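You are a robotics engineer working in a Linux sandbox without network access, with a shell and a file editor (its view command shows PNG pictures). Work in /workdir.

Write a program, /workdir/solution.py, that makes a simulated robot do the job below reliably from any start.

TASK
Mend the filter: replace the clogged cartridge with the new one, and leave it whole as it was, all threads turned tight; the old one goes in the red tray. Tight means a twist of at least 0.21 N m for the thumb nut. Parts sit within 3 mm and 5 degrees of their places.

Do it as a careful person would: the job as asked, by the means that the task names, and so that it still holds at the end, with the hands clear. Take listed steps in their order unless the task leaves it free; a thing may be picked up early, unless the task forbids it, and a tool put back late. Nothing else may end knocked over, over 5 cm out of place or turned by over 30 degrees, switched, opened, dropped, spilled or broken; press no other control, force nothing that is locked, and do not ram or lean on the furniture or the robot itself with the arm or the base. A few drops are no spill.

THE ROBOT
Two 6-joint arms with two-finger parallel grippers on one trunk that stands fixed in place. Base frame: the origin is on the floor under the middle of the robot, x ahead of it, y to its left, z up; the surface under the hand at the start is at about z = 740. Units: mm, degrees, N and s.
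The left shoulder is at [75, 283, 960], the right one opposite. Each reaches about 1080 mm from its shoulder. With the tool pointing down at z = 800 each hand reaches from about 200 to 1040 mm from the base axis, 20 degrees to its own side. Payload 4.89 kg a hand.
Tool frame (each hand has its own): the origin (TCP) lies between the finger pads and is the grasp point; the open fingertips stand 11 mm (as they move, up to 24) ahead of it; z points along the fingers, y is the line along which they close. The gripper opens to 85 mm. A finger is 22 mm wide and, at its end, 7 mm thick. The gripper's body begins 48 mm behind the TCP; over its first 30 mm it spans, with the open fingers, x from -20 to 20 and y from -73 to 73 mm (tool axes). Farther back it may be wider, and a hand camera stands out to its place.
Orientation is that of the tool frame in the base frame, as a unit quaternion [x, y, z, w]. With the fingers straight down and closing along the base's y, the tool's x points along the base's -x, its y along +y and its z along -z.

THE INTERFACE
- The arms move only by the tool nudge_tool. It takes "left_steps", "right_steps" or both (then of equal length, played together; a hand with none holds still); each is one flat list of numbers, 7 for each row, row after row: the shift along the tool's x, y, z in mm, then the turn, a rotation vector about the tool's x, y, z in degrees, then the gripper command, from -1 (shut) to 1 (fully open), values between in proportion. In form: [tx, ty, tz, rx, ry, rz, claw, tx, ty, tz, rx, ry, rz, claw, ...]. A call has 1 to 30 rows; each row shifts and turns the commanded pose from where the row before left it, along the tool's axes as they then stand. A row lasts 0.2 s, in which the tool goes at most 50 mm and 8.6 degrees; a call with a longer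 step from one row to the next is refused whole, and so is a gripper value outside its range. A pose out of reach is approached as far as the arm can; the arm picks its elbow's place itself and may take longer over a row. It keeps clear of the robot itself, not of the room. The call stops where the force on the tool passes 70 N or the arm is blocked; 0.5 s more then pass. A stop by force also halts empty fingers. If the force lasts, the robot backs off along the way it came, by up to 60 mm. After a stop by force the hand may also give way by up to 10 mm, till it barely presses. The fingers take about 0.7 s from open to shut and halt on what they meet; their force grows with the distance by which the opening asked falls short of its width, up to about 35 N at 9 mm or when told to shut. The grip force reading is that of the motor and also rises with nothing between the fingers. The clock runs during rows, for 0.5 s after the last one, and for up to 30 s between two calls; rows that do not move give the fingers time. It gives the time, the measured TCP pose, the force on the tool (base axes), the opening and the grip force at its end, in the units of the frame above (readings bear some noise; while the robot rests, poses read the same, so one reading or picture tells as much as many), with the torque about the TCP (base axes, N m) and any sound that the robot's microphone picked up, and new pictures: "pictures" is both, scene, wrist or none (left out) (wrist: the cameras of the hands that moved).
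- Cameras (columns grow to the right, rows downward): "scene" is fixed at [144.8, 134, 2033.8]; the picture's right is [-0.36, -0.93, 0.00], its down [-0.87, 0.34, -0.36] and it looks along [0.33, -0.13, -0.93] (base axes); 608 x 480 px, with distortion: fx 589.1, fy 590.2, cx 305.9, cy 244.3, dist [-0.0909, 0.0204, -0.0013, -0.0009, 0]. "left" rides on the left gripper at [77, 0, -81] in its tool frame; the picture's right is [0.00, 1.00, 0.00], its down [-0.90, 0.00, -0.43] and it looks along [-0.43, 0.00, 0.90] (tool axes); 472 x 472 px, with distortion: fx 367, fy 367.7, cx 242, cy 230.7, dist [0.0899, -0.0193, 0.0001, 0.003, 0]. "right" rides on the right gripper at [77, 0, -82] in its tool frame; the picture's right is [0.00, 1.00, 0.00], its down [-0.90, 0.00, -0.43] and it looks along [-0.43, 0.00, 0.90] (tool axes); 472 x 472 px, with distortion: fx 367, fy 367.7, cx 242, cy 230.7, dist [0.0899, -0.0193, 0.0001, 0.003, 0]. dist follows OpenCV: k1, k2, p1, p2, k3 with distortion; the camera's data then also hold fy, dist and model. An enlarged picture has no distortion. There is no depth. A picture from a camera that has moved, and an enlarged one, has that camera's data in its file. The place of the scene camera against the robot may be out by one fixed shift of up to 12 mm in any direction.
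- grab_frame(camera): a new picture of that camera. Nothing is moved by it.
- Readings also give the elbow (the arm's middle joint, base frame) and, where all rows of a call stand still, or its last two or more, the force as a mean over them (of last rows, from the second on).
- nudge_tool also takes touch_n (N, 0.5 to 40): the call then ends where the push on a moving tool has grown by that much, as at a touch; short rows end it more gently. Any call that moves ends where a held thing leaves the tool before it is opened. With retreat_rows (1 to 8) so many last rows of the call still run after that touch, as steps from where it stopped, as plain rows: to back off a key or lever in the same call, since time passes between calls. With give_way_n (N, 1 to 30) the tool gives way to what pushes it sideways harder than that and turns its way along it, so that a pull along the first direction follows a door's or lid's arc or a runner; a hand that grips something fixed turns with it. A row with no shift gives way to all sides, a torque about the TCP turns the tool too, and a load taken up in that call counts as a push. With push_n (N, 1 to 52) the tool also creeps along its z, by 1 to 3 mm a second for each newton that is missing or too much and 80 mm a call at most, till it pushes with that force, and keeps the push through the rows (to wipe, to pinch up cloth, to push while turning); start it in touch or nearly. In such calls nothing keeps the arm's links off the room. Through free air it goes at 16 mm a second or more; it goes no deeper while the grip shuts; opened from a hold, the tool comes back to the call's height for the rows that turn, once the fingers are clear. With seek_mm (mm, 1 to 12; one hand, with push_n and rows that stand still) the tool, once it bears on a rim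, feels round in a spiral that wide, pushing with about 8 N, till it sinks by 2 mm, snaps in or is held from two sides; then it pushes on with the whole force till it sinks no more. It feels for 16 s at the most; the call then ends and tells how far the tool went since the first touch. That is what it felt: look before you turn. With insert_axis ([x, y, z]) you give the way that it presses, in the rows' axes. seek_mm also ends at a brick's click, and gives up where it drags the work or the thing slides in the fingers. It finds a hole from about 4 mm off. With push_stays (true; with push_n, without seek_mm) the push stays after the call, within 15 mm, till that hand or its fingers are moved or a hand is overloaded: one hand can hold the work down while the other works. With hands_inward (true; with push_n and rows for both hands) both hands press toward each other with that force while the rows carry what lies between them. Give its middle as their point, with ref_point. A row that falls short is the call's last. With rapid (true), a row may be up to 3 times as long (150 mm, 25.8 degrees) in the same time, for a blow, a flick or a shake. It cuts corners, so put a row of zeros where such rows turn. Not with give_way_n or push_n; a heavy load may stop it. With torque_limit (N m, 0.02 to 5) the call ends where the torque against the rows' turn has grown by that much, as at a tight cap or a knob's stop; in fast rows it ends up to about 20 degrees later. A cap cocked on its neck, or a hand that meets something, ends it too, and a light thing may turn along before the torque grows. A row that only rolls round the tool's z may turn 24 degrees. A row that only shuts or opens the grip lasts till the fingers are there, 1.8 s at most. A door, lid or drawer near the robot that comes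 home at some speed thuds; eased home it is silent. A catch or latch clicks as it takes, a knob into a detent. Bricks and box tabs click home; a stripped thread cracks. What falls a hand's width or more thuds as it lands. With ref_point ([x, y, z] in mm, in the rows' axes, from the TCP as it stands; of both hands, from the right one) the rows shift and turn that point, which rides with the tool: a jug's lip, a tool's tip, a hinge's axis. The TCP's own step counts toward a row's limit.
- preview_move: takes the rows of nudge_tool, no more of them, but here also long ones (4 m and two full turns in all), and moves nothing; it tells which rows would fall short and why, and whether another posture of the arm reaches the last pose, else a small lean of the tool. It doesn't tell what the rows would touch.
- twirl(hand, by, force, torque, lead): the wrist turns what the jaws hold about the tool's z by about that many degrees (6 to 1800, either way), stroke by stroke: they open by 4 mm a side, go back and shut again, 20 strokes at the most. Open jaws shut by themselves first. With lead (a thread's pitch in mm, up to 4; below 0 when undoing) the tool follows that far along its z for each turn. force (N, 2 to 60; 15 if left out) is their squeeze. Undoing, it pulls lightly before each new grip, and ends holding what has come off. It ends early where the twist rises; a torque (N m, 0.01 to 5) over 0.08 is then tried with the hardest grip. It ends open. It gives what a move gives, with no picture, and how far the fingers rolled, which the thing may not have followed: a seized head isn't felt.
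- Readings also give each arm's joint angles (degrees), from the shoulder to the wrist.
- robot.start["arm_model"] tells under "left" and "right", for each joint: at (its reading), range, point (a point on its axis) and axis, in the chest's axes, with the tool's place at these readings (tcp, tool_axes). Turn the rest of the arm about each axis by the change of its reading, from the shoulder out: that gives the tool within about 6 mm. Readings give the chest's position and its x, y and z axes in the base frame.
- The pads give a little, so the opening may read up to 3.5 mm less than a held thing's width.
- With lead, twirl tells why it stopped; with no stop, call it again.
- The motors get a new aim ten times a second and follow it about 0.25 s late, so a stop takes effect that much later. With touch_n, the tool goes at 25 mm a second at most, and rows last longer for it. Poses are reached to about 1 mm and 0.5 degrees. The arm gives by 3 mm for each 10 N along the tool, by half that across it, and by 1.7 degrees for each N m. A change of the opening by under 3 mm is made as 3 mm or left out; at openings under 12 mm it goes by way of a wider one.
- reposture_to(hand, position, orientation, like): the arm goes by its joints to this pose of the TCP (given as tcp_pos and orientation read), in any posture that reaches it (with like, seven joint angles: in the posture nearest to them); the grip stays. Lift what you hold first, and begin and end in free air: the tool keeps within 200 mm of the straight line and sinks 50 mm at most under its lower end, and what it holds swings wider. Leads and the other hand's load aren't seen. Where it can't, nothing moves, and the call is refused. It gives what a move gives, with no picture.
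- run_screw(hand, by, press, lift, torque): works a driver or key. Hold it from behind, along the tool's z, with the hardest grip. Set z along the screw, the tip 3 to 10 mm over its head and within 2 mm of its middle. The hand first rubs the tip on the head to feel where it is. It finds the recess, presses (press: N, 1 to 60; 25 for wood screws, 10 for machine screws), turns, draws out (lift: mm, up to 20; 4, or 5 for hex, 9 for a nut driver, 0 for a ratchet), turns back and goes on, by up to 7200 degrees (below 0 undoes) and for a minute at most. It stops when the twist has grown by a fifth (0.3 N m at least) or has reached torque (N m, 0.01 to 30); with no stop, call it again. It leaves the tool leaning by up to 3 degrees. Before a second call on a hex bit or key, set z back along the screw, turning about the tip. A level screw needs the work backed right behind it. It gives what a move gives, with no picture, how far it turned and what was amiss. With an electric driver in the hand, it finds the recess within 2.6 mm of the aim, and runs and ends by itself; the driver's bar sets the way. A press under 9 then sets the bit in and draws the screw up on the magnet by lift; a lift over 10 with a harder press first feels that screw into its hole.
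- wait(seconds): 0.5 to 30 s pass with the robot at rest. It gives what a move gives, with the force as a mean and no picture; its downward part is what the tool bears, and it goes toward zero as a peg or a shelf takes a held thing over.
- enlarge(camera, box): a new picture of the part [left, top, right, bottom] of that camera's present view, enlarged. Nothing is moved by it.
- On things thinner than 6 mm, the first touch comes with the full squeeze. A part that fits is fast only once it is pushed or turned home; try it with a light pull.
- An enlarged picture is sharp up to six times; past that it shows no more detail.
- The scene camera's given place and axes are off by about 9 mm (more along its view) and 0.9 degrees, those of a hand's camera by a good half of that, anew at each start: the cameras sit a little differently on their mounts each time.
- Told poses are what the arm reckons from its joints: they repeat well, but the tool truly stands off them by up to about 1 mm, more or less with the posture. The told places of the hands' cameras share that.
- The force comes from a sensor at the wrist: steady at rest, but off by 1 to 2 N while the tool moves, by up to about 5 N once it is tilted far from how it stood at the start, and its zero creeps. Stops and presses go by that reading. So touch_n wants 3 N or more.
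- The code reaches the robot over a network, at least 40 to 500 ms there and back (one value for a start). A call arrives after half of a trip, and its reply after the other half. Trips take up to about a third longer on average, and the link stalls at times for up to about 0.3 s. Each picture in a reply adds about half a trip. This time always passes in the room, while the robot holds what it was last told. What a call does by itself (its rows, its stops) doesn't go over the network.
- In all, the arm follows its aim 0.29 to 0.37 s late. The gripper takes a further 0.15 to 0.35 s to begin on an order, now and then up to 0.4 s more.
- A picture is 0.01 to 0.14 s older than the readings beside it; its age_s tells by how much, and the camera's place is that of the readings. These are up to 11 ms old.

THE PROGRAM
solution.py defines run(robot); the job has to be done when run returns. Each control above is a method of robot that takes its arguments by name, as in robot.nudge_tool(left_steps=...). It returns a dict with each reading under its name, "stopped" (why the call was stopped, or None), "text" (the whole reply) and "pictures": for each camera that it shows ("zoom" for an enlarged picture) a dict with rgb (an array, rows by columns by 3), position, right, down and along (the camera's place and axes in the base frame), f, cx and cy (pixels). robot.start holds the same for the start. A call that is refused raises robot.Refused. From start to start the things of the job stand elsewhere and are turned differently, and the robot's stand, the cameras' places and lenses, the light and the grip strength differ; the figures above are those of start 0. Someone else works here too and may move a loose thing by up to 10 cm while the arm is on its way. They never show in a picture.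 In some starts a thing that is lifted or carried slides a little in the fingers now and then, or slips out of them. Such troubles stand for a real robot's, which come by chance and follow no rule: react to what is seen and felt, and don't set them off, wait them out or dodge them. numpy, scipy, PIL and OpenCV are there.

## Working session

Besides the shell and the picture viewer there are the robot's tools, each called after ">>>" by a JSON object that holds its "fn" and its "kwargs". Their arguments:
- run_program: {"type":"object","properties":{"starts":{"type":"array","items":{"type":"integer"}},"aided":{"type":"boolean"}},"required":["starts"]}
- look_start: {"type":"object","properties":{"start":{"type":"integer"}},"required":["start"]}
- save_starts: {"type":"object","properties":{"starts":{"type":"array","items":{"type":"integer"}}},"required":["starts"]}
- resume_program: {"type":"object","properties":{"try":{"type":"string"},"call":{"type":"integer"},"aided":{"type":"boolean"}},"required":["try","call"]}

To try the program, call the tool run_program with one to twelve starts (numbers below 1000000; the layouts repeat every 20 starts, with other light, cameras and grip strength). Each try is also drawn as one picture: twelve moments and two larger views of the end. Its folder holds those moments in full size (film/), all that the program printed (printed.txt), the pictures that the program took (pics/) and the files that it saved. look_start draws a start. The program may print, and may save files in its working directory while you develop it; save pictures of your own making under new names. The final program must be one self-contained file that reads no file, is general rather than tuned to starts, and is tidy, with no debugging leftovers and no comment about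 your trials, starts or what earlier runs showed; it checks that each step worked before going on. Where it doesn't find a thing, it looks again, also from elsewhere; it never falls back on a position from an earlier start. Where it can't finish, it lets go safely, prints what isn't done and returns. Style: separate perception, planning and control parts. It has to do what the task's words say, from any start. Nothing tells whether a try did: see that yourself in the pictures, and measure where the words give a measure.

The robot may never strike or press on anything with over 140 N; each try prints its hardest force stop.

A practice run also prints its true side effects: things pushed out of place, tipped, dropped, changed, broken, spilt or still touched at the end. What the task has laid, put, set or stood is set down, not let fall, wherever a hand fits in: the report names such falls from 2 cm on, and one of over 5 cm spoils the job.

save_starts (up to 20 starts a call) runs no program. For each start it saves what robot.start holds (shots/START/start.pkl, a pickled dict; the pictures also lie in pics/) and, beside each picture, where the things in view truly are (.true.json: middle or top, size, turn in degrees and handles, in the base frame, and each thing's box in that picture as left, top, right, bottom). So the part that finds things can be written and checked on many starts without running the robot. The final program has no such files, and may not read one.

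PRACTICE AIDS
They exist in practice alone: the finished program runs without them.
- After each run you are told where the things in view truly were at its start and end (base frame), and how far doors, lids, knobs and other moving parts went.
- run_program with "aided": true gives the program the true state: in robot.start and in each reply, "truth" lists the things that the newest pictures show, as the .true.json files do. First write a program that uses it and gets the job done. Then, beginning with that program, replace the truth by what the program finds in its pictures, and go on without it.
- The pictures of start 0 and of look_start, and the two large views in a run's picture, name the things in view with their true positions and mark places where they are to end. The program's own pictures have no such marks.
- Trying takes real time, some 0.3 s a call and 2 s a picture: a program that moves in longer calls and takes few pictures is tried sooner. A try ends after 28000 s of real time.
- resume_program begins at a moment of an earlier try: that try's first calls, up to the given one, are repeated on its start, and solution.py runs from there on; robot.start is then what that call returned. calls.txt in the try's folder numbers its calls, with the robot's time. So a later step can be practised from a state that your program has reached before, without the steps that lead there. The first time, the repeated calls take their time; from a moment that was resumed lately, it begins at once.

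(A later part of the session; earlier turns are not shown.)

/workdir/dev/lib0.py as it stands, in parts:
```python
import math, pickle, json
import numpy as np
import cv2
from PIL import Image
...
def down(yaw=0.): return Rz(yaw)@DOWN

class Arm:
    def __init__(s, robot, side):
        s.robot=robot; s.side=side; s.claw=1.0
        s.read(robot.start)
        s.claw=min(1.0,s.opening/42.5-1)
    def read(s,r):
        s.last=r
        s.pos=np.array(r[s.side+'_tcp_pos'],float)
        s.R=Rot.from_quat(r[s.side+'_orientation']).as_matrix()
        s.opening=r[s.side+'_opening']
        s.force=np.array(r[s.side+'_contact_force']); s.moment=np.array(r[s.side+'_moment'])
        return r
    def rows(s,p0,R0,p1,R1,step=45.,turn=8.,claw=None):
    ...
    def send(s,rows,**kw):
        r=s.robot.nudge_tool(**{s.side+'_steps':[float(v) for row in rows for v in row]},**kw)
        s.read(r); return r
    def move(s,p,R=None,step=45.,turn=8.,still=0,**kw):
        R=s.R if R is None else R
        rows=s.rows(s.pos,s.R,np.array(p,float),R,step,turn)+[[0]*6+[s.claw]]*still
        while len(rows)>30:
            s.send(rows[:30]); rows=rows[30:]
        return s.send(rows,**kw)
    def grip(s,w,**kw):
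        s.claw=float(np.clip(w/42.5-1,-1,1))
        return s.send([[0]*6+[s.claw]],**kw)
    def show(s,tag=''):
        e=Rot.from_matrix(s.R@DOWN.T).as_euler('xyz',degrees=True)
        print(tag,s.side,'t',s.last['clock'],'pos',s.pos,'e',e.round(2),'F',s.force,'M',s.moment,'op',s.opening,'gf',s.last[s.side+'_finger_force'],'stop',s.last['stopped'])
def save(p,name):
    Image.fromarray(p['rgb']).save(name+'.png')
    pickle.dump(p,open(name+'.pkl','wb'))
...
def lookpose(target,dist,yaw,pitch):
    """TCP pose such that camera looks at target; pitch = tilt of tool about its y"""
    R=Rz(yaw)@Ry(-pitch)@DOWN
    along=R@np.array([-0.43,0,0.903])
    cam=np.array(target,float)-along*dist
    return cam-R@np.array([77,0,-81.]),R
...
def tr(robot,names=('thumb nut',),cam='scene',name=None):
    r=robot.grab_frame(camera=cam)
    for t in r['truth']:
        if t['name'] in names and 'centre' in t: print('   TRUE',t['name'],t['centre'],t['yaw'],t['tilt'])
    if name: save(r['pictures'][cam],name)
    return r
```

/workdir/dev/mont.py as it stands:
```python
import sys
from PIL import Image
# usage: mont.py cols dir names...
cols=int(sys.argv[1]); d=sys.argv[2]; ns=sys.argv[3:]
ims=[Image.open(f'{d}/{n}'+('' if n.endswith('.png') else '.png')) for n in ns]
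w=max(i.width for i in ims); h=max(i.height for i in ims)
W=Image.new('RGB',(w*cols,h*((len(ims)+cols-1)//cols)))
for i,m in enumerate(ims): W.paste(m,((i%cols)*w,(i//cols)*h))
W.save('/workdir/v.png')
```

```bash
cd /workdir; cat runs/005_start0/printed.txt | cut -c1-170
```

```text
 right t 3.7 pos [ 482.9 -100.3  900. ] e [ 0.   -0.11 -0.11] F [1.  0.3 0.4] M [-0.02  0.13  0.02] op 85.2 gf 0.1 stop None
zero right t 5.0 pos [ 482.9 -100.4  900. ] e [ 0.11 -0.11 -0.11] F [0.6 0.2 0.4] M [-0.02  0.07  0.02] op 85.2 gf 0.1 stop None
zero right t 6.4 pos [ 482.9 -100.4  900. ] e [ 0.11 -0.11 -0.11] F [0.7 0.3 0.5] M [-0.03  0.09  0.02] op 85.2 gf 0.0 stop None
zero right t 7.7 pos [ 482.9 -100.4  900. ] e [ 0.11 -0.11 -0.11] F [0.7 0.1 0.3] M [-0.01  0.09  0.02] op 85.2 gf 0.0 stop None
x0.3 right t 9.0 pos [ 482.9 -100.5  900. ] e [ 0.11 -0.11 -0.11] F [0.9 0.1 0.4] M [-0.01  0.12  0.02] op 85.2 gf 0.0 stop None
x0.3 right t 10.3 pos [ 481.9 -100.   899.9] e [ 0.11 -0.11 -0.11] F [0.7 0.1 0.5] M [0.   0.11 0.02] op 85.2 gf 0.0 stop None
x0.3 right t 11.7 pos [ 481.9 -100.   899.9] e [ 0.11 -0.11 -0.11] F [0.6 0.  0.1] M [0.01 0.09 0.02] op 85.2 gf 0.0 stop None
x-0.3 right t 13.0 pos [ 481.9 -100.   899.9] e [ 0.11 -0.11 -0.11] F [0.7 0.2 0.2] M [-0.01  0.1   0.02] op 85.2 gf 0.1 stop None
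x-0.3 right t 14.3 pos [ 481.9 -100.   899.9] e [ 0.11 -0.11 -0.11] F [ 0.6 -0.1  0.5] M [0.03 0.09 0.02] op 85.2 gf 0.0 stop None
x-0.3 right t 15.8 pos [ 482.9 -100.4  899.9] e [ 0.11 -0.11 -0.11] F [0.6 0.2 0.5] M [-0.01  0.08  0.02] op 85.2 gf 0.1 stop None
x1 right t 17.2 pos [ 482.  -100.   899.8] e [ 0.11 -0.11 -0.11] F [0.3 0.4 0.6] M [-0.04  0.05  0.02] op 85.2 gf 0.0 stop None
x1 right t 18.6 pos [481.  -99.6 899.9] e [ 0.11 -0.11 -0.11] F [ 0.1  0.  -0.1] M [0.02 0.03 0.01] op 85.2 gf 0.1 stop None
x-1 right t 19.9 pos [482.1 -99.9 899.9] e [ 0.11 -0.11 -0.11] F [ 0.   0.1 -0.1] M [0.   0.02 0.01] op 85.2 gf 0.1 stop None
x-1 right t 21.2 pos [ 483.  -100.4  900. ] e [ 0.11 -0.11 -0.11] F [0.2 0.3 0.1] M [-0.03  0.04  0.02] op 85.2 gf 0.0 stop None
touch85 right t 28.2 pos [483.  -99.6 751.2] e [ 0.11 -0.11 -0.11] F [0.5 0.6 0.8] M [-0.06  0.06  0.03] op 85.2 gf 0.4 stop stopped in row 14 (right hand): the force on 
   TXT clock: 28.2 | right joints allow a turn about the tool's z of: [150.0, -190.0] | stopped in row 14 (right hand): the force on the tool changed by as much as was as
hold right t 29.9 pos [483.  -99.6 751.2] e [ 0.11 -0.11 -0.11] F [0.4 0.4 0.9] M [-0.05  0.06  0.03] op 85.2 gf 0.2 stop None
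touch58 right t 36.1 pos [482.2 -99.8 759.8] e [-0.34  0.12  0.46] F [0.4 0.6 0.6] M [-0.08  0.06  0.02] op 58.5 gf 0.3 stop stopped in row 10 (right hand): the force on 
   TXT clock: 36.1 | right joints allow a turn about the tool's z of: [150.0, -190.0] | stopped in row 10 (right hand): the force on the tool changed by as much as was as
hold right t 38.0 pos [482.2 -99.7 759.8] e [-0.34  0.12  0.34] F [0.7 0.4 0.6] M [-0.05  0.1   0.02] op 58.5 gf 0.0 stop None
touch44 right t 44.2 pos [483.6 -99.8 762.4] e [ 0.11 -0.11 -0.11] F [0.4 0.9 1.3] M [-0.09  0.06  0.02] op 44.4 gf 0.0 stop stopped in row 9 (right hand): the force on t
   TXT clock: 44.2 | right joints allow a turn about the tool's z of: [150.0, -190.0] | stopped in row 9 (right hand): the force on the tool changed by as much as was ask
hold right t 46.0 pos [483.6 -99.8 762.4] e [ 0.11 -0.11 -0.11] F [0.5 0.4 0.7] M [-0.03  0.07  0.02] op 44.4 gf 0.1 stop None
touch30 right t 51.9 pos [482.7 -99.7 764. ] e [ 0.23  0.46 -0.11] F [0.8 0.  0.6] M [-0.02  0.1   0.02] op 30.3 gf 0.1 stop stopped in row 8 (right hand): the force on t
   TXT clock: 51.9 | right joints allow a turn about the tool's z of: [150.0, -190.0] | stopped in row 8 (right hand): the force on the tool changed by as much as was ask
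hold right t 53.5 pos [482.6 -99.6 764. ] e [ 0.34  0.46 -0.11] F [0.7 0.1 0.3] M [0.   0.11 0.03] op 30.3 gf 0.0 stop None
wound right t 61.3 pos [582.4  -9.6 924.9] e [ 1.1000e-01 -5.0000e-02 -1.3333e+02] F [ 0.2 -0.2  0. ] M [0.04 0.03 0.01] op 44.4 gf 0.1 stop None
159.9
down right t 64.0 pos [583.7  -9.7 885.7] e [ 1.1000e-01 -5.0000e-02 -1.3323e+02] F [ 0.2 -0.1  0.3] M [0.03 0.03 0.01] op 44.4 gf 0.2 stop None
shut right t 66.0 pos [584. -10. 886.] e [ 2.1000e-01 -9.0000e-02 -1.3333e+02] F [ 0.8 -1.9  1.9] M [ 0.19  0.34 -0.07] op 29.1 gf 35.3 stop None
turned right t 69.9 pos [583.9 -10.4 887.1] e [-1.0000e-01  1.3000e-01 -1.6864e+02] F [ 1.5 -3.9  0. ] M [ 0.09  0.02 -0.02] op 29.1 gf 35.2 stop None
open right t 71.7 pos [582.9 -10.  887. ] e [-1.0000e-01  1.3000e-01 -1.6864e+02] F [ 0.6 -0.3 -0.3] M [0.05 0.09 0.01] op 39.9 gf 0.2 stop None
back right t 75.6 pos [583.5  -9.6 886.3] e [-3.6000e-01  2.0000e-02 -1.3827e+02] F [ 0.2 -0.2 -0.1] M [0.04 0.03 0.  ] op 39.9 gf 0.1 stop None
shut right t 77.4 pos [584.  -10.1 886.5] e [-2.5000e-01 -3.0000e-02 -1.3878e+02] F [ 1.9 -2.2 -0.1] M [ 0.01 -0.01  0.01] op 28.8 gf 34.3 stop None
turned right t 81.4 pos [584.2 -10.5 887.5] e [-1.0000e-01  1.3000e-01 -1.6841e+02] F [ 1.2 -3.1  0.2] M [-0.01  0.03 -0.01] op 28.8 gf 35.3 stop None
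open right t 83.1 pos [583.3 -10.2 887.5] e [-9.0000e-02  2.4000e-01 -1.6818e+02] F [0.4 0.2 0. ] M [-0.02  0.06  0.02] op 39.9 gf 0.0 stop None
back right t 87.1 pos [583.   -9.2 888.3] e [-1.1000e-01  4.0000e-02 -1.3867e+02] F [0.3 0.5 0.1] M [-0.05  0.05  0.02] op 39.9 gf 0.1 stop None
shut right t 89.0 pos [583.9 -10.  888.4] e [ 1.1000e-01 -4.0000e-02 -1.3878e+02] F [ 2.4 -1.7  0.1] M [-0.07  0.02  0.01] op 28.8 gf 35.2 stop None
turned right t 93.0 pos [583.9 -10.4 889.6] e [ 2.4000e-01  9.0000e-02 -1.6864e+02] F [ 2.1 -2.8  0.6] M [-0.04  0.07 -0.02] op 28.8 gf 34.6 stop None
open right t 95.3 pos [583.9 -10.4 889.6] e [ 1.3000e-01  1.0000e-01 -1.6818e+02] F [0.4 0.4 0.2] M [-0.04  0.05  0.  ] op 39.9 gf 0.1 stop None
back right t 99.2 pos [582.2  -8.8 888.7] e [-1.5000e-01 -7.0000e-02 -1.3867e+02] F [-0.1  0.1  0.2] M [-0.01  0.    0.01] op 39.9 gf 0.0 stop None
shut right t 100.9 pos [583.5 -10.4 889.2] e [ 2.1000e-01 -8.0000e-02 -1.3867e+02] F [ 4.4 -4.   0.9] M [-0.06  0.08  0.01] op 28.8 gf 34.8 stop None
turned right t 104.8 pos [583.8 -10.4 890.5] e [ 3.5000e-01  8.0000e-02 -1.6898e+02] F [ 4.2 -3.9  0.5] M [-0.03  0.06 -0.02] op 28.8 gf 34.7 stop None
open right t 106.9 pos [583.9 -10.5 890.5] e [ 2.4000e-01  9.0000e-02 -1.6875e+02] F [0.4 0.1 0.4] M [0.   0.06 0.  ] op 39.9 gf 0.1 stop None
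back right t 110.9 pos [581.5  -8.6 889.8] e [ 4.0000e-02  1.1000e-01 -1.3806e+02] F [ 0.3 -0.2  0.2] M [0.03 0.06 0.02] op 39.9 gf 0.0 stop None
shut right t 113.0 pos [583.2 -10.4 890.1] e [ 4.0000e-01  9.0000e-02 -1.3816e+02] F [ 4.7 -5.2  1.1] M [-0.03  0.    0.01] op 28.8 gf 34.9 stop None
turned right t 116.9 pos [583.4 -10.5 891.5] e [ 3.4000e-01 -3.0000e-02 -1.6898e+02] F [ 6.  -4.7 -0.4] M [-0.05 -0.11 -0.02] op 28.8 gf 34.5 stop None
open right t 119.1 pos [583.4 -10.5 891.5] e [ 2.4000e-01  9.0000e-02 -1.6875e+02] F [0.1 0.4 0.1] M [-0.05  0.02  0.01] op 39.9 gf 0.1 stop None
back right t 122.9 pos [580.6  -8.1 891.3] e [-1.1000e-01  4.0000e-02 -1.3842e+02] F [ 0.7 -0.4  0.1] M [0.08 0.12 0.01] op 39.9 gf 0.1 stop None
shut right t 124.7 pos [583.  -10.5 892. ] e [ 4.0000e-01  9.0000e-02 -1.3853e+02] F [ 5.2 -6.3  1. ] M [-0.09 -0.1   0.01] op 28.8 gf 34.7 stop None
turned right t 128.6 pos [583.  -10.7 892.9] e [ 2.0000e-02  2.3000e-01 -1.6852e+02] F [ 7.5 -4.7 -0.7] M [ 0.06  0.23 -0.02] op 28.8 gf 34.7 stop None
pull right t 130.3 pos [583.  -10.6 892.9] e [   0.26    0.32 -168.29] F [ 5.9 -7.4 -2.9] M [0.19 0.1  0.03] op 28.8 gf 35.2 stop None
open right t 133.8 pos [583.  -10.7 892.9] e [   0.26    0.32 -168.29] F [-0.3 -0.2 -0.2] M [ 0.04 -0.04  0.  ] op 39.9 gf 0.0 stop None
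back right t 137.7 pos [580.7  -7.4 893.7] e [-4.0000e-02 -1.1000e-01 -1.3827e+02] F [0.5 0.5 0.1] M [-0.07  0.08  0.  ] op 39.9 gf 0.2 stop None
shut right t 139.4 pos [583.4 -10.2 894.4] e [ 4.7000e-01 -6.0000e-02 -1.3853e+02] F [ 6.4 -7.9  1.2] M [-0.11 -0.11 -0.01] op 28.8 gf 34.5 stop None
turned right t 143.3 pos [583.   -9.8 894.8] e [ 3.5000e-01  8.0000e-02 -1.6864e+02] F [ 5.5 -6.8 -0.2] M [-0.16  0.04  0.02] op 28.8 gf 35.2 stop None
pull right t 145.1 pos [583.   -9.8 895.2] e [ 3.5000e-01  8.0000e-02 -1.6864e+02] F [ 5.8 -7.1 -1. ] M [-0.12  0.03  0.02] op 28.8 gf 35.0 stop None
   TRUE thumb nut [583.0, 110.0, 869.0] -90.0 0
   TRUE thumb nut [583.0, -10.0, 877.0] 56.0 1
up right t 147.2 pos [580.7  -7.3 921.3] e [-2.4000e-01 -9.0000e-02 -1.6852e+02] F [ 1.   0.1 -0.8] M [ 0.    0.14 -0.01] op 28.8 gf 34.6 stop None
set right t 157.2 pos [483.4 -80.3 766.9] e [-0.11 -0.   -0.23] F [0.4 0.1 1.2] M [0.01 0.04 0.02] op 28.8 gf 34.3 stop stopped in row 13 (right hand): the force on the t
rel right t 158.9 pos [483.3 -80.4 766.9] e [-0.11 -0.   -0.23] F [0.3 0.  0.6] M [0.   0.06 0.02] op 44.1 gf 0.0 stop None
wound right t 166.7 pos [582.9 109.7 924.6] e [-1.0000e-01  5.0000e-02 -1.2497e+02] F [ 0.2 -0.2  0.4] M [0.04 0.04 0.01] op 44.1 gf 0.1 stop None
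160.0
down right t 169.3 pos [583.1 110.3 886.2] e [-1.0000e-01  5.0000e-02 -1.2497e+02] F [ 0.4 -0.1  0. ] M [0.02 0.08 0.02] op 44.1 gf 0.1 stop None
shut right t 172.0 pos [583.8 109.9 886.1] e [-5.0000e-02  1.5000e-01 -1.2497e+02] F [ 1.4 -1.5  1.1] M [-0.12 -0.22  0.07] op 29.7 gf 34.9 stop None
turned right t 175.9 pos [583.8 109.8 887.4] e [ 1.5000e-01  2.1000e-01 -1.6042e+02] F [ 2.5 -3.7  1.1] M [ 0.01  0.09 -0.01] op 29.7 gf 35.2 stop None
open right t 178.1 pos [583.9 109.7 887.4] e [ 1.5000e-01  2.1000e-01 -1.6019e+02] F [0.2 0.3 0.1] M [-0.03  0.05  0.02] op 40.5 gf 0.1 stop None
back right t 182.0 pos [581.9 111.  886.5] e [ 5.0000e-02  1.0000e-01 -1.2995e+02] F [0.2 0.2 0.6] M [-0.02  0.05  0.01] op 40.5 gf 0.0 stop None
shut right t 183.8 pos [583.8 109.8 887. ] e [   0.2     0.16 -129.95] F [ 3.6 -2.6  0.4] M [-0.13 -0.03  0.01] op 29.7 gf 34.7 stop None
turned right t 187.7 pos [583.7 109.6 888. ] e [ 1.3000e-01  9.0000e-02 -1.6019e+02] F [ 3.5 -3.3  0.1] M [ 0.04  0.03 -0.01] op 29.7 gf 34.7 stop None
open right t 189.8 pos [583.7 109.5 888. ] e [ 2.5000e-01  7.0000e-02 -1.5996e+02] F [ 0.   0.3 -0.5] M [-0.04  0.03  0.02] op 40.5 gf 0.2 stop None
back right t 193.7 pos [580.9 111.5 887.9] e [ 5.0000e-02  1.0000e-01 -1.2995e+02] F [ 0.6  0.  -0.2] M [0.01 0.08 0.01] op 40.5 gf 0.1 stop None
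shut right t 195.5 pos [583.4 109.7 888.7] e [ 4.1000e-01  6.0000e-02 -1.2995e+02] F [ 5.3 -4.1  0.8] M [-0.12 -0.04  0.02] op 29.7 gf 34.5 stop None
turned right t 199.4 pos [583.5 109.6 889.7] e [ 6.000e-02  3.400e-01 -1.603e+02] F [ 5.9 -4.9  0.1] M [0.02 0.07 0.  ] op 29.7 gf 34.5 stop None
open right t 201.5 pos [583.5 109.5 889.7] e [-7.0000e-02  2.5000e-01 -1.5996e+02] F [-0.1  0.2  0. ] M [-0.02  0.    0.02] op 40.5 gf 0.0 stop None
back right t 205.5 pos [580.7 111.9 888.3] e [   0.      0.   -129.95] F [0.6 0.1 0.3] M [0.01 0.11 0.02] op 40.5 gf 0.1 stop None
shut right t 207.2 pos [583.3 109.5 888.8] e [ 3.600e-01 -4.000e-02 -1.302e+02] F [ 7.  -4.8  1. ] M [-0.13  0.04  0.  ] op 29.7 gf 34.6 stop None
turned right t 211.1 pos [583.3 109.4 890.2] e [ 1.500e-01  2.100e-01 -1.603e+02] F [ 6.4 -5.1  0.5] M [ 0.07  0.12 -0.02] op 29.7 gf 34.9 stop None
open right t 213.2 pos [583.3 109.4 890.1] e [ 4.0000e-02  2.3000e-01 -1.5996e+02] F [0.4 0.  0.3] M [0.01 0.08 0.01] op 40.5 gf 0.1 stop None
back right t 217.2 pos [580.4 112.3 890.1] e [ 5.0000e-02  1.0000e-01 -1.3005e+02] F [0.2 0.2 0.1] M [-0.01  0.05  0.02] op 40.5 gf 0.0 stop None
shut right t 219.1 pos [583.6 109.6 890.5] e [ 4.1000e-01  6.0000e-02 -1.2995e+02] F [ 6.9 -5.6  1. ] M [-0.12 -0.08  0.  ] op 29.7 gf 34.9 stop None
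turned right t 223.2 pos [583.4 109.6 891.5] e [   0.17    0.32 -159.85] F [ 6.1 -8.3  2.2] M [-0.07 -0.07  0.03] op 29.7 gf 34.5 stop None
open right t 225.8 pos [583.4 109.5 891.5] e [ 6.0000e-02  3.4000e-01 -1.5996e+02] F [ 0.4  0.5 -0.1] M [-0.06  0.07  0.01] op 40.5 gf 0.0 stop None
back right t 229.8 pos [580.2 112.7 890.6] e [  -0.16    0.2  -129.43] F [0.1 0.2 0.4] M [-0.01  0.03  0.01] op 40.5 gf 0.1 stop None
shut right t 231.6 pos [583.6 109.9 891.5] e [   0.35    0.21 -129.84] F [ 9.4 -9.5  2.5] M [0.   0.03 0.01] op 29.7 gf 34.7 stop None
turned right t 235.6 pos [584.  109.5 892.7] e [ 6.0000e-02  3.4000e-01 -1.6042e+02] F [ 9.4 -8.5 -0.2] M [ 0.1  -0.01  0.  ] op 29.7 gf 34.6 stop None
pull right t 237.3 pos [584.  109.5 892.7] e [ 6.0000e-02  3.4000e-01 -1.6008e+02] F [ 9.6 -6.8 -3.7] M [-0.13 -0.12  0.02] op 29.7 gf 34.8 stop None
open right t 240.8 pos [584.  109.4 892.7] e [   0.17    0.32 -160.08] F [ 0.3 -0.1  0. ] M [0.04 0.06 0.02] op 40.5 gf 0.1 stop None
back right t 244.8 pos [579.8 113.8 893.6] e [-2.6000e-01 -1.0000e-02 -1.2984e+02] F [ 1.8 -0.1  0.5] M [0.01 0.05 0.04] op 40.5 gf 0.6 stop None
shut right t 246.5 pos [583.7 109.8 894.3] e [ 4.6000e-01 -9.0000e-02 -1.2995e+02] F [ 8.8 -8.8  2.1] M [-0.15 -0.22  0.02] op 29.1 gf 35.0 stop None
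turned right t 250.7 pos [583.3 110.2 895.6] e [   0.78    0.44 -159.96] F [10.  -8.1  1.1] M [-0.1  -0.07  0.02] op 29.1 gf 34.5 stop None
pull right t 252.4 pos [583.3 110.2 896. ] e [   0.78    0.44 -159.96] F [10.4 -8.3 -0.3] M [-0.13 -0.08  0.02] op 29.1 gf 34.5 stop None
   TRUE thumb nut [583.0, 110.0, 877.0] 6.0 1
   TRUE thumb nut [483.0, -80.0, 748.0] -136.0 0
up right t 254.6 pos [578.9 113.4 921.5] e [   0.      0.   -159.72] F [-0.2  0.3 -0.7] M [-0.02  0.    0.02] op 29.1 gf 35.1 stop None
set right t 265.4 pos [ 483.6 -139.1  767.1] e [-0.11  0.    0.11] F [-0.2 -0.2  0.3] M [ 0.04 -0.03  0.03] op 29.1 gf 34.9 stop stopped in row 12 (right hand): the force
rel right t 267.1 pos [ 483.6 -139.1  767.1] e [-0.11  0.    0.11] F [ 0.1 -0.1  0.3] M [0.02 0.03 0.03] op 44.1 gf 0.1 stop None
   TRUE thumb nut [483.0, -139.0, 748.0] 166.0 0
   TRUE thumb nut [483.0, -80.0, 748.0] -136.0 0
```

```bash
cd /workdir; tail -2 runs/005_start0/calls.txt; python3 - <<'E'
s=open('dev/lib0.py').read()
s=s.replace("""        s.claw=min(1.0,s.opening/42.5-1)
""","""        s.claw=min(1.0,s.opening/42.5-1); s.sync()
        if robot.start[side+'_finger_force']>10: s.claw=-1.0
    def sync(s): s.cp=s.pos.copy(); s.cR=s.R.copy()
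""")
s=s.replace("""        s.read(r); return r
""","""        s.read(r)
        for row in rows:
            s.cp=s.cp+s.cR@np.array(row[:3],float); s.cR=s.cR@Rot.from_rotvec(row[3:6],degrees=True).as_matrix()
        if r['stopped'] or 'push_n' in kw or 'give_way_n' in kw: s.sync()
        return r
""")
s=s.replace("R=s.R if R is None else R\n        rows=s.rows(s.pos,s.R,","R=s.cR if R is None else R\n        rows=s.rows(s.cp,s.cR,")
s=s.replace("'e',e.round(2),","'d',(s.cp-s.pos).round(1),'e',e.round(1),").replace("'stop',s.last['stopped'])","'stop',(s.last['stopped'] or '')[:150])")
s=s.replace("import math, pickle, json\nimport numpy as np","import math, pickle, json\nimport numpy as np\nnp.set_printoptions(suppress=True)")
s+='''
def zoom(robot,cam,P,half,name):
    p=robot.grab_frame(camera=cam)['pictures'][cam]; save(p,name)
    d=np.array(P,float)-p['position']; z=d@p['along']
    u=p['f']*(d@p['right'])/z+p['cx']; v=p['f']*(d@p['down'])/z+p['cy']; h=p['f']*half/z
    b=[int(max(0,u-h)),int(max(0,v-h)),int(min(471,u+h)),int(min(471,v+h))]
    save(robot.enlarge(camera=cam,box=b)['pictures']['zoom'],name+'z')
'''
open('dev/lib0.py','w').write(s)
E
cat > dev/e5.py <<'E'
ALL=('clamp bar','filter lid','clear sleeve','clogged cartridge')
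def lift(A,n,d=1.5):
    for i in range(n):
        A.move(A.cp+[0,0,d],still=2); A.show('lift')
        if A.force[2]<-45: break
def run(robot):
    L=Arm(robot,'left'); A=Arm(robot,'right')
    X,Y=583,50
    A.move([X,Y-60,930],down(0)); zoom(robot,'right',[X,Y-60,865],25,'stud')
    p,R=lookpose([X,Y-60,860],200,0,45); A.move(p,R); zoom(robot,'right',[X,Y-60,860],25,'stud2')
    A.move([X,Y,930],down(90)); A.grip(46); zoom(robot,'right',[X,Y,850],90,'bar0')
    A.move([X,Y,874],touch_n=5); A.show(); A.grip(0); A.show('shut')
    lift(A,4,3); A.move([X,Y,930]); A.show(); tr(robot,ALL,'right','bar1')
    A.move([X-160,Y-150,930]); A.move([X-160,Y-150,785]); A.move([X-160,Y-150,755],touch_n=4,step=3); A.show('set'); A.grip(46)
    A.move([X-160,Y-150,930]); tr(robot,ALL,'right','bar2')
    p,R=lookpose([X,Y-60,850],200,0,45); A.move(p,R); zoom(robot,'right',[X,Y-60,850],30,'stud3')
    A.move([X,Y,930],down(90)); A.grip(80); zoom(robot,'right',[X,Y,830],60,'lid0')
    A.move([X,Y,828],touch_n=5); A.show(); A.grip(0); A.show('shut'); tr(robot,ALL,'right','sl0')
    lift(A,8,2); tr(robot,ALL,'right','sl1')
    A.move([X,Y,960],step=10); A.show(); tr(robot,ALL,'right','sl2')
    A.move([X-80,Y-280,960]); A.move([X-80,Y-280,820]); A.move([X-80,Y-280,790],touch_n=4,step=3); A.show('set'); A.grip(80)
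    A.move([X-80,Y-280,930]); tr(robot,ALL,'right','sl3')
    A.move([X,Y,930],down(90)); A.grip(64); zoom(robot,'right',[X,Y,800],60,'c0')
    A.move([X,Y,819],touch_n=5); A.show(); A.grip(0); A.show('shut'); tr(robot,ALL,'right','c1')
    lift(A,8,2); tr(robot,ALL,'right','c2')
    A.move([X,Y,950],step=10); A.show(); tr(robot,ALL,'right','c3')
    A.move([X+55,Y-300,950]); A.move([X+55,Y-300,820]); A.move([X+55,Y-300,790],touch_n=4,step=3); A.show('set'); A.grip(64)
    A.move([X+55,Y-300,930]); tr(robot,ALL,'right','c4')
    A.move([X,Y,900],down(0));zoom(robot,'right',[X,Y,765],45,'sp0')
    p,R=lookpose([X,Y,765],200,0,40); A.move(p,R); zoom(robot,'right',[X,Y,765],40,'sp1')
    A.move([X-50,Y-300,1000],down(0))
E
cat dev/lib0.py dev/e5.py > solution.py
```

```text
114 269.0 s nudge_tool
115 269.4 s grab_frame
```

>>> {"fn": "resume_program", "kwargs": {"try": "005_start0", "call": 115, "aided": true}}

```text
start 0: the program ran to its end; ended at 420 s after 82 calls; force stops 0; side effects: none; picture: runs/006_start0/film.png
truly, at the start (base frame, mm): new cartridge middle [568.0, 231.0, 770.0], turned 109.0 degrees; clear sleeve middle [583.0, 50.0, 798.0], turned -90.0 degrees; filter lid middle [583.0, 50.0, 837.0], turned -90.0 degrees; clamp bar middle [583.0, 50.0, 854.0], turned -90.0 degrees; thumb nut middle [583.0, 110.0, 869.0], turned -90.0 degrees; thumb nut middle [583.0, -10.0, 869.0], turned -90.0 degrees; clogged cartridge middle [583.0, 50.0, 792.0], turned -90.0 degrees; red tray top [638.0, -250.0, 744.0], turned 180.0 degrees; red tray middle [638.0, -250.0, 757.0], turned -90.0 degrees
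truly, at the end (base frame, mm): new cartridge middle [568.0, 231.0, 770.0], turned 109.0 degrees; clear sleeve middle [502.0, -230.0, 776.0], turned -90.0 degrees; filter lid middle [502.0, -230.0, 815.0], turned -90.0 degrees; clamp bar middle [423.0, -100.0, 746.0], turned -90.0 degrees; thumb nut middle [483.0, -139.0, 748.0], turned 166.0 degrees; thumb nut middle [483.0, -80.0, 748.0], turned -136.0 degrees; clogged cartridge middle [638.0, -251.0, 774.0], turned -90.0 degrees; red tray top [638.0, -250.0, 744.0], turned 180.0 degrees; red tray middle [638.0, -250.0, 757.0], turned -90.0 degrees; plastic plant pot middle [778.0, -550.0, 800.0], turned -90.0 degrees
6] d [ 0.2 -0.8  0.4] e [ 0.   0.2 90.2] F [-0.1  0.   0.2] M [0.02 0.   0.04] op 44.1 gf 34.6 stop 
   TRUE clear sleeve [502.0, -230.0, 776.0] -90.0 0
   TRUE filter lid [502.0, -230.0, 815.0] -90.0 0
   TRUE clamp bar [423.0, -100.0, 746.0] -90.0 0
   TRUE clogged cartridge [582.0, 50.0, 792.0] -90.0 0
lift right t 379.6 pos [582.7  50.7 820.3] d [ 0.3 -0.7  0.7] e [ 0.   0.2 90.2] F [ 0.3  0.1 -0.7] M [0.02 0.05 0.03] op 44.1 gf 34.5 stop 
lift right t 381.3 pos [582.7  50.7 822. ] d [ 0.3 -0.7  1. ] e [ 0.   0.2 90.2] F [ 0.1  0.3 -1.1] M [-0.03  0.03  0.02] op 44.1 gf 34.6 stop 
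lift right t 382.9 pos [582.7  50.9 824.1] d [ 0.3 -0.9  0.9] e [ 0.   0.2 90.2] F [ 0.4  0.4 -0.8] M [-0.05  0.07  0.01] op 44.1 gf 34.8 stop 
lift right t 384.7 pos [582.8  50.9 826.2] d [ 0.2 -0.9  0.8] e [ 0.   0.2 90.2] F [ 0.8  0.3 -1.3] M [-0.03  0.12  0.02] op 44.1 gf 34.8 stop 
lift right t 386.4 pos [583.   50.7 828.2] d [ 0.  -0.7  0.8] e [ 0.   0.2 90.2] F [ 0.3  0.3 -1.4] M [-0.03  0.06  0.02] op 44.1 gf 34.4 stop 
lift right t 388.1 pos [583.   50.8 830.1] d [ 0.  -0.8  0.9] e [ 0.   0.2 90.2] F [ 0.7  0.3 -1.4] M [-0.02  0.11  0.02] op 44.1 gf 34.6 stop 
lift right t 389.8 pos [582.8  50.8 832.5] d [ 0.2 -0.8  0.5] e [ 0.   0.2 90.2] F [ 0.3  0.3 -1.9] M [-0.03  0.05  0.02] op 44.1 gf 34.8 stop 
lift right t 391.6 pos [583.1  50.8 833.9] d [-0.1 -0.8  1.1] e [ 0.   0.2 90.2] F [ 0.5  0.4 -1.8] M [-0.04  0.08  0.02] op 44.1 gf 34.8 stop 
   TRUE clear sleeve [502.0, -230.0, 776.0] -90.0 0
   TRUE filter lid [502.0, -230.0, 815.0] -90.0 0
   TRUE clamp bar [423.0, -100.0, 746.0] -90.0 0
   TRUE clogged cartridge [582.0, 50.0, 807.0] -90.0 0
 right t 396.0 pos [582.6  50.7 950. ] d [ 0.4 -0.7  0. ] e [ 0.   0.2 90.2] F [ 0.6  0.1 -1.6] M [0.01 0.11 0.01] op 44.1 gf 34.9 stop 
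   TRUE clear sleeve [502.0, -230.0, 776.0] -90.0 0
   TRUE filter lid [502.0, -230.0, 815.0] -90.0 0
   TRUE clamp bar [423.0, -100.0, 746.0] -90.0 0
   TRUE clogged cartridge [582.0, 50.0, 923.0] -90.0 0
set right t 404.0 pos [ 638.8 -249.9  800.3] d [0. 0. 0.] e [ 0.   0.2 90.2] F [ 0.6 -0.3  1.4] M [0.03 0.08 0.05] op 44.1 gf 34.8 stop stopped in row 10 (right hand): the force on the tool changed by as much as was asked; the commanded pose now lies on the row's line, as far along as 
   TRUE clear sleeve [502.0, -230.0, 776.0] -90.0 0
   TRUE filter lid [502.0, -230.0, 815.0] -90.0 0
   TRUE clamp bar [423.0, -100.0, 746.0] -90.0 0
   TRUE clogged cartridge [638.0, -251.0, 774.0] -90.0 0
```

```bash
cd /workdir; cat runs/006_start0/printed.txt | cut -c1-150; python3 dev/mont.py 4 runs/006_start0 studz stud2z stud3z bar0z bar1 bar2 lid0z sl2 sl3 c0z c3 c4 sp0z sp1z
```

```text
 right t 288.1 pos [582.8  49.6 873.9] d [0.2 0.4 0.1] e [ 0.   0.  90.3] F [ 0.3 -0.3  0.1] M [0.07 0.05 0.04] op 47.1 gf 0.1 stop 
shut right t 290.5 pos [582.9  49.6 874.2] d [ 0.1  0.4 -0.2] e [ 0.   0.  90.3] F [ 0.4 -0.6  0.6] M [-0.1   0.08 -0.04] op 27.9 gf 35.0 stop 
lift right t 292.2 pos [583.   49.5 877.1] d [ 0.   0.5 -0.1] e [ 0.   0.  90.3] F [ 0.4  0.3 -1.5] M [-0.04  0.07  0.01] op 27.9 gf 34.3 stop 
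lift right t 293.9 pos [583.   49.7 880.1] d [ 0.   0.3 -0.1] e [ 0.   0.  90.3] F [ 0.3  0.3 -1.6] M [-0.02  0.06  0.01] op 27.9 gf 35.0 stop 
lift right t 295.7 pos [583.   49.8 882.8] d [0.  0.2 0.2] e [ 0.   0.  90.3] F [ 0.5 -0.2 -1. ] M [0.04 0.08 0.  ] op 27.9 gf 34.9 stop 
lift right t 297.4 pos [582.7  49.7 885.9] d [0.3 0.3 0.1] e [ 0.   0.  90.3] F [ 0.1  0.3 -1.5] M [-0.02  0.03  0.02] op 27.9 gf 34.5 stop 
 right t 298.7 pos [582.6  49.6 929.8] d [0.4 0.4 0.2] e [ 0.   0.  90.3] F [ 0.5  0.  -1.2] M [0.01 0.09 0.01] op 27.9 gf 35.2 stop 
   TRUE clear sleeve [583.0, 50.0, 798.0] -90.0 0
   TRUE filter lid [583.0, 50.0, 837.0] -90.0 0
   TRUE clamp bar [582.0, 50.0, 910.0] -90.0 0
   TRUE clogged cartridge [583.0, 50.0, 792.0] -90.0 0
set right t 306.7 pos [ 423.5 -100.4  765.7] d [0. 0. 0.] e [ 0.   0.  90.3] F [0.1 0.5 0.2] M [-0.01  0.04  0.06] op 27.9 gf 34.8 stop stopped in row
   TRUE clear sleeve [583.0, 50.0, 798.0] -90.0 0
   TRUE filter lid [583.0, 50.0, 837.0] -90.0 0
   TRUE clamp bar [423.0, -100.0, 746.0] -90.0 0
   TRUE clogged cartridge [583.0, 50.0, 792.0] -90.0 0
 right t 329.0 pos [583.2  49.3 828.4] d [-0.2  0.7 -0.4] e [-0.1 -0.1 89.6] F [0.4 0.  0.1] M [0.02 0.06 0.04] op 80.4 gf 0.1 stop 
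shut right t 331.7 pos [583.1  49.3 828.6] d [-0.1  0.7 -0.6] e [-0.1 -0.1 89.6] F [ 0.3 -0.1  0.2] M [0.02 0.06 0.04] op 57.9 gf 34.4 stop 
   TRUE clear sleeve [583.0, 50.0, 798.0] -90.0 0
   TRUE filter lid [583.0, 50.0, 837.0] -90.0 0
   TRUE clamp bar [423.0, -100.0, 746.0] -90.0 0
   TRUE clogged cartridge [583.0, 50.0, 792.0] -90.0 0
lift right t 334.3 pos [583.3  49.4 830.3] d [-0.3  0.6 -0.3] e [-0.1 -0.1 89.6] F [ 0.6 -0.1 -0.3] M [0.04 0.1  0.04] op 57.9 gf 34.9 stop 
lift right t 336.0 pos [583.2  49.1 831.8] d [-0.2  0.9  0.2] e [-0.1 -0.1 89.6] F [ 0.2  0.  -1. ] M [0.02 0.05 0.03] op 57.9 gf 34.8 stop 
lift right t 337.7 pos [583.1  49.4 833.4] d [-0.1  0.6  0.6] e [-0.1 -0.1 89.6] F [ 0.   0.  -1.2] M [0.02 0.02 0.02] op 57.9 gf 34.8 stop 
lift right t 339.4 pos [583.1  49.2 835.8] d [-0.1  0.8  0.2] e [-0.1 -0.1 89.6] F [ 0.5  0.2 -1.1] M [-0.02  0.09  0.01] op 57.9 gf 34.3 stop 
lift right t 341.2 pos [583.2  49.3 837.3] d [-0.2  0.7  0.7] e [-0.1 -0.1 89.6] F [ 0.3 -0.3 -1.1] M [0.06 0.06 0.02] op 57.9 gf 35.0 stop 
lift right t 342.9 pos [583.   49.3 839.6] d [0.  0.7 0.4] e [-0.1 -0.1 89.6] F [-0.2  0.  -1.1] M [ 0.01 -0.01  0.02] op 57.9 gf 35.0 stop 
lift right t 344.6 pos [583.   49.2 841.8] d [0.  0.8 0.2] e [-0.1 -0.1 89.6] F [ 0.4  0.2 -1.5] M [-0.02  0.05  0.02] op 57.9 gf 34.6 stop 
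lift right t 346.3 pos [583.   49.3 843.5] d [0.  0.7 0.5] e [-0.1 -0.1 89.6] F [ 0.3  0.3 -1.4] M [-0.02  0.06  0.02] op 57.9 gf 34.7 stop 
   TRUE clear sleeve [583.0, 50.0, 813.0] -90.0 0
   TRUE filter lid [583.0, 50.0, 852.0] -90.0 0
   TRUE clamp bar [423.0, -100.0, 746.0] -90.0 0
   TRUE clogged cartridge [583.0, 50.0, 792.0] -90.0 0
 right t 350.7 pos [583.   49.  960.9] d [ 0.   1.  -0.9] e [-0.1 -0.1 89.6] F [ 0.1  0.3 -1. ] M [-0.04  0.04  0.02] op 57.9 gf 34.6 stop 
   TRUE clear sleeve [583.0, 49.0, 930.0] -90.0 0
   TRUE filter lid [583.0, 49.0, 969.0] -90.0 0
   TRUE clamp bar [423.0, -100.0, 746.0] -90.0 0
   TRUE clogged cartridge [583.0, 50.0, 792.0] -90.0 0
set right t 358.4 pos [ 502.3 -230.9  806.2] d [0. 0. 0.] e [-0.1 -0.1 89.7] F [0.  0.7 0.6] M [-0.05 -0.02  0.05] op 57.9 gf 34.5 stop stopped in row
   TRUE clear sleeve [502.0, -230.0, 776.0] -90.0 0
   TRUE filter lid [502.0, -230.0, 815.0] -90.0 0
   TRUE clamp bar [423.0, -100.0, 746.0] -90.0 0
   TRUE clogged cartridge [583.0, 50.0, 792.0] -90.0 0
 right t 374.5 pos [582.7  50.8 818.4] d [ 0.3 -0.8  0.6] e [ 0.   0.2 90.2] F [0.  0.  0.1] M [0.02 0.02 0.04] op 63.9 gf 0.1 stop 
shut right t 377.1 pos [582.8  50.8 818.6] d [ 0.2 -0.8  0.4] e [ 0.   0.2 90.2] F [-0.1  0.   0.2] M [0.02 0.   0.04] op 44.1 gf 34.6 stop 
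   TRUE clear sleeve [502.0, -230.0, 776.0] -90.0 0
   TRUE filter lid [502.0, -230.0, 815.0] -90.0 0
   TRUE clamp bar [423.0, -100.0, 746.0] -90.0 0
   TRUE clogged cartridge [582.0, 50.0, 792.0] -90.0 0
lift right t 379.6 pos [582.7  50.7 820.3] d [ 0.3 -0.7  0.7] e [ 0.   0.2 90.2] F [ 0.3  0.1 -0.7] M [0.02 0.05 0.03] op 44.1 gf 34.5 stop 
lift right t 381.3 pos [582.7  50.7 822. ] d [ 0.3 -0.7  1. ] e [ 0.   0.2 90.2] F [ 0.1  0.3 -1.1] M [-0.03  0.03  0.02] op 44.1 gf 34.6 stop 
lift right t 382.9 pos [582.7  50.9 824.1] d [ 0.3 -0.9  0.9] e [ 0.   0.2 90.2] F [ 0.4  0.4 -0.8] M [-0.05  0.07  0.01] op 44.1 gf 34.8 stop 
lift right t 384.7 pos [582.8  50.9 826.2] d [ 0.2 -0.9  0.8] e [ 0.   0.2 90.2] F [ 0.8  0.3 -1.3] M [-0.03  0.12  0.02] op 44.1 gf 34.8 stop 
lift right t 386.4 pos [583.   50.7 828.2] d [ 0.  -0.7  0.8] e [ 0.   0.2 90.2] F [ 0.3  0.3 -1.4] M [-0.03  0.06  0.02] op 44.1 gf 34.4 stop 
lift right t 388.1 pos [583.   50.8 830.1] d [ 0.  -0.8  0.9] e [ 0.   0.2 90.2] F [ 0.7  0.3 -1.4] M [-0.02  0.11  0.02] op 44.1 gf 34.6 stop 
lift right t 389.8 pos [582.8  50.8 832.5] d [ 0.2 -0.8  0.5] e [ 0.   0.2 90.2] F [ 0.3  0.3 -1.9] M [-0.03  0.05  0.02] op 44.1 gf 34.8 stop 
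lift right t 391.6 pos [583.1  50.8 833.9] d [-0.1 -0.8  1.1] e [ 0.   0.2 90.2] F [ 0.5  0.4 -1.8] M [-0.04  0.08  0.02] op 44.1 gf 34.8 stop 
   TRUE clear sleeve [502.0, -230.0, 776.0] -90.0 0
   TRUE filter lid [502.0, -230.0, 815.0] -90.0 0
   TRUE clamp bar [423.0, -100.0, 746.0] -90.0 0
   TRUE clogged cartridge [582.0, 50.0, 807.0] -90.0 0
 right t 396.0 pos [582.6  50.7 950. ] d [ 0.4 -0.7  0. ] e [ 0.   0.2 90.2] F [ 0.6  0.1 -1.6] M [0.01 0.11 0.01] op 44.1 gf 34.9 stop 
   TRUE clear sleeve [502.0, -230.0, 776.0] -90.0 0
   TRUE filter lid [502.0, -230.0, 815.0] -90.0 0
   TRUE clamp bar [423.0, -100.0, 746.0] -90.0 0
   TRUE clogged cartridge [582.0, 50.0, 923.0] -90.0 0
set right t 404.0 pos [ 638.8 -249.9  800.3] d [0. 0. 0.] e [ 0.   0.2 90.2] F [ 0.6 -0.3  1.4] M [0.03 0.08 0.05] op 44.1 gf 34.8 stop stopped in row
   TRUE clear sleeve [502.0, -230.0, 776.0] -90.0 0
   TRUE filter lid [502.0, -230.0, 815.0] -90.0 0
   TRUE clamp bar [423.0, -100.0, 746.0] -90.0 0
   TRUE clogged cartridge [638.0, -251.0, 774.0] -90.0 0
```

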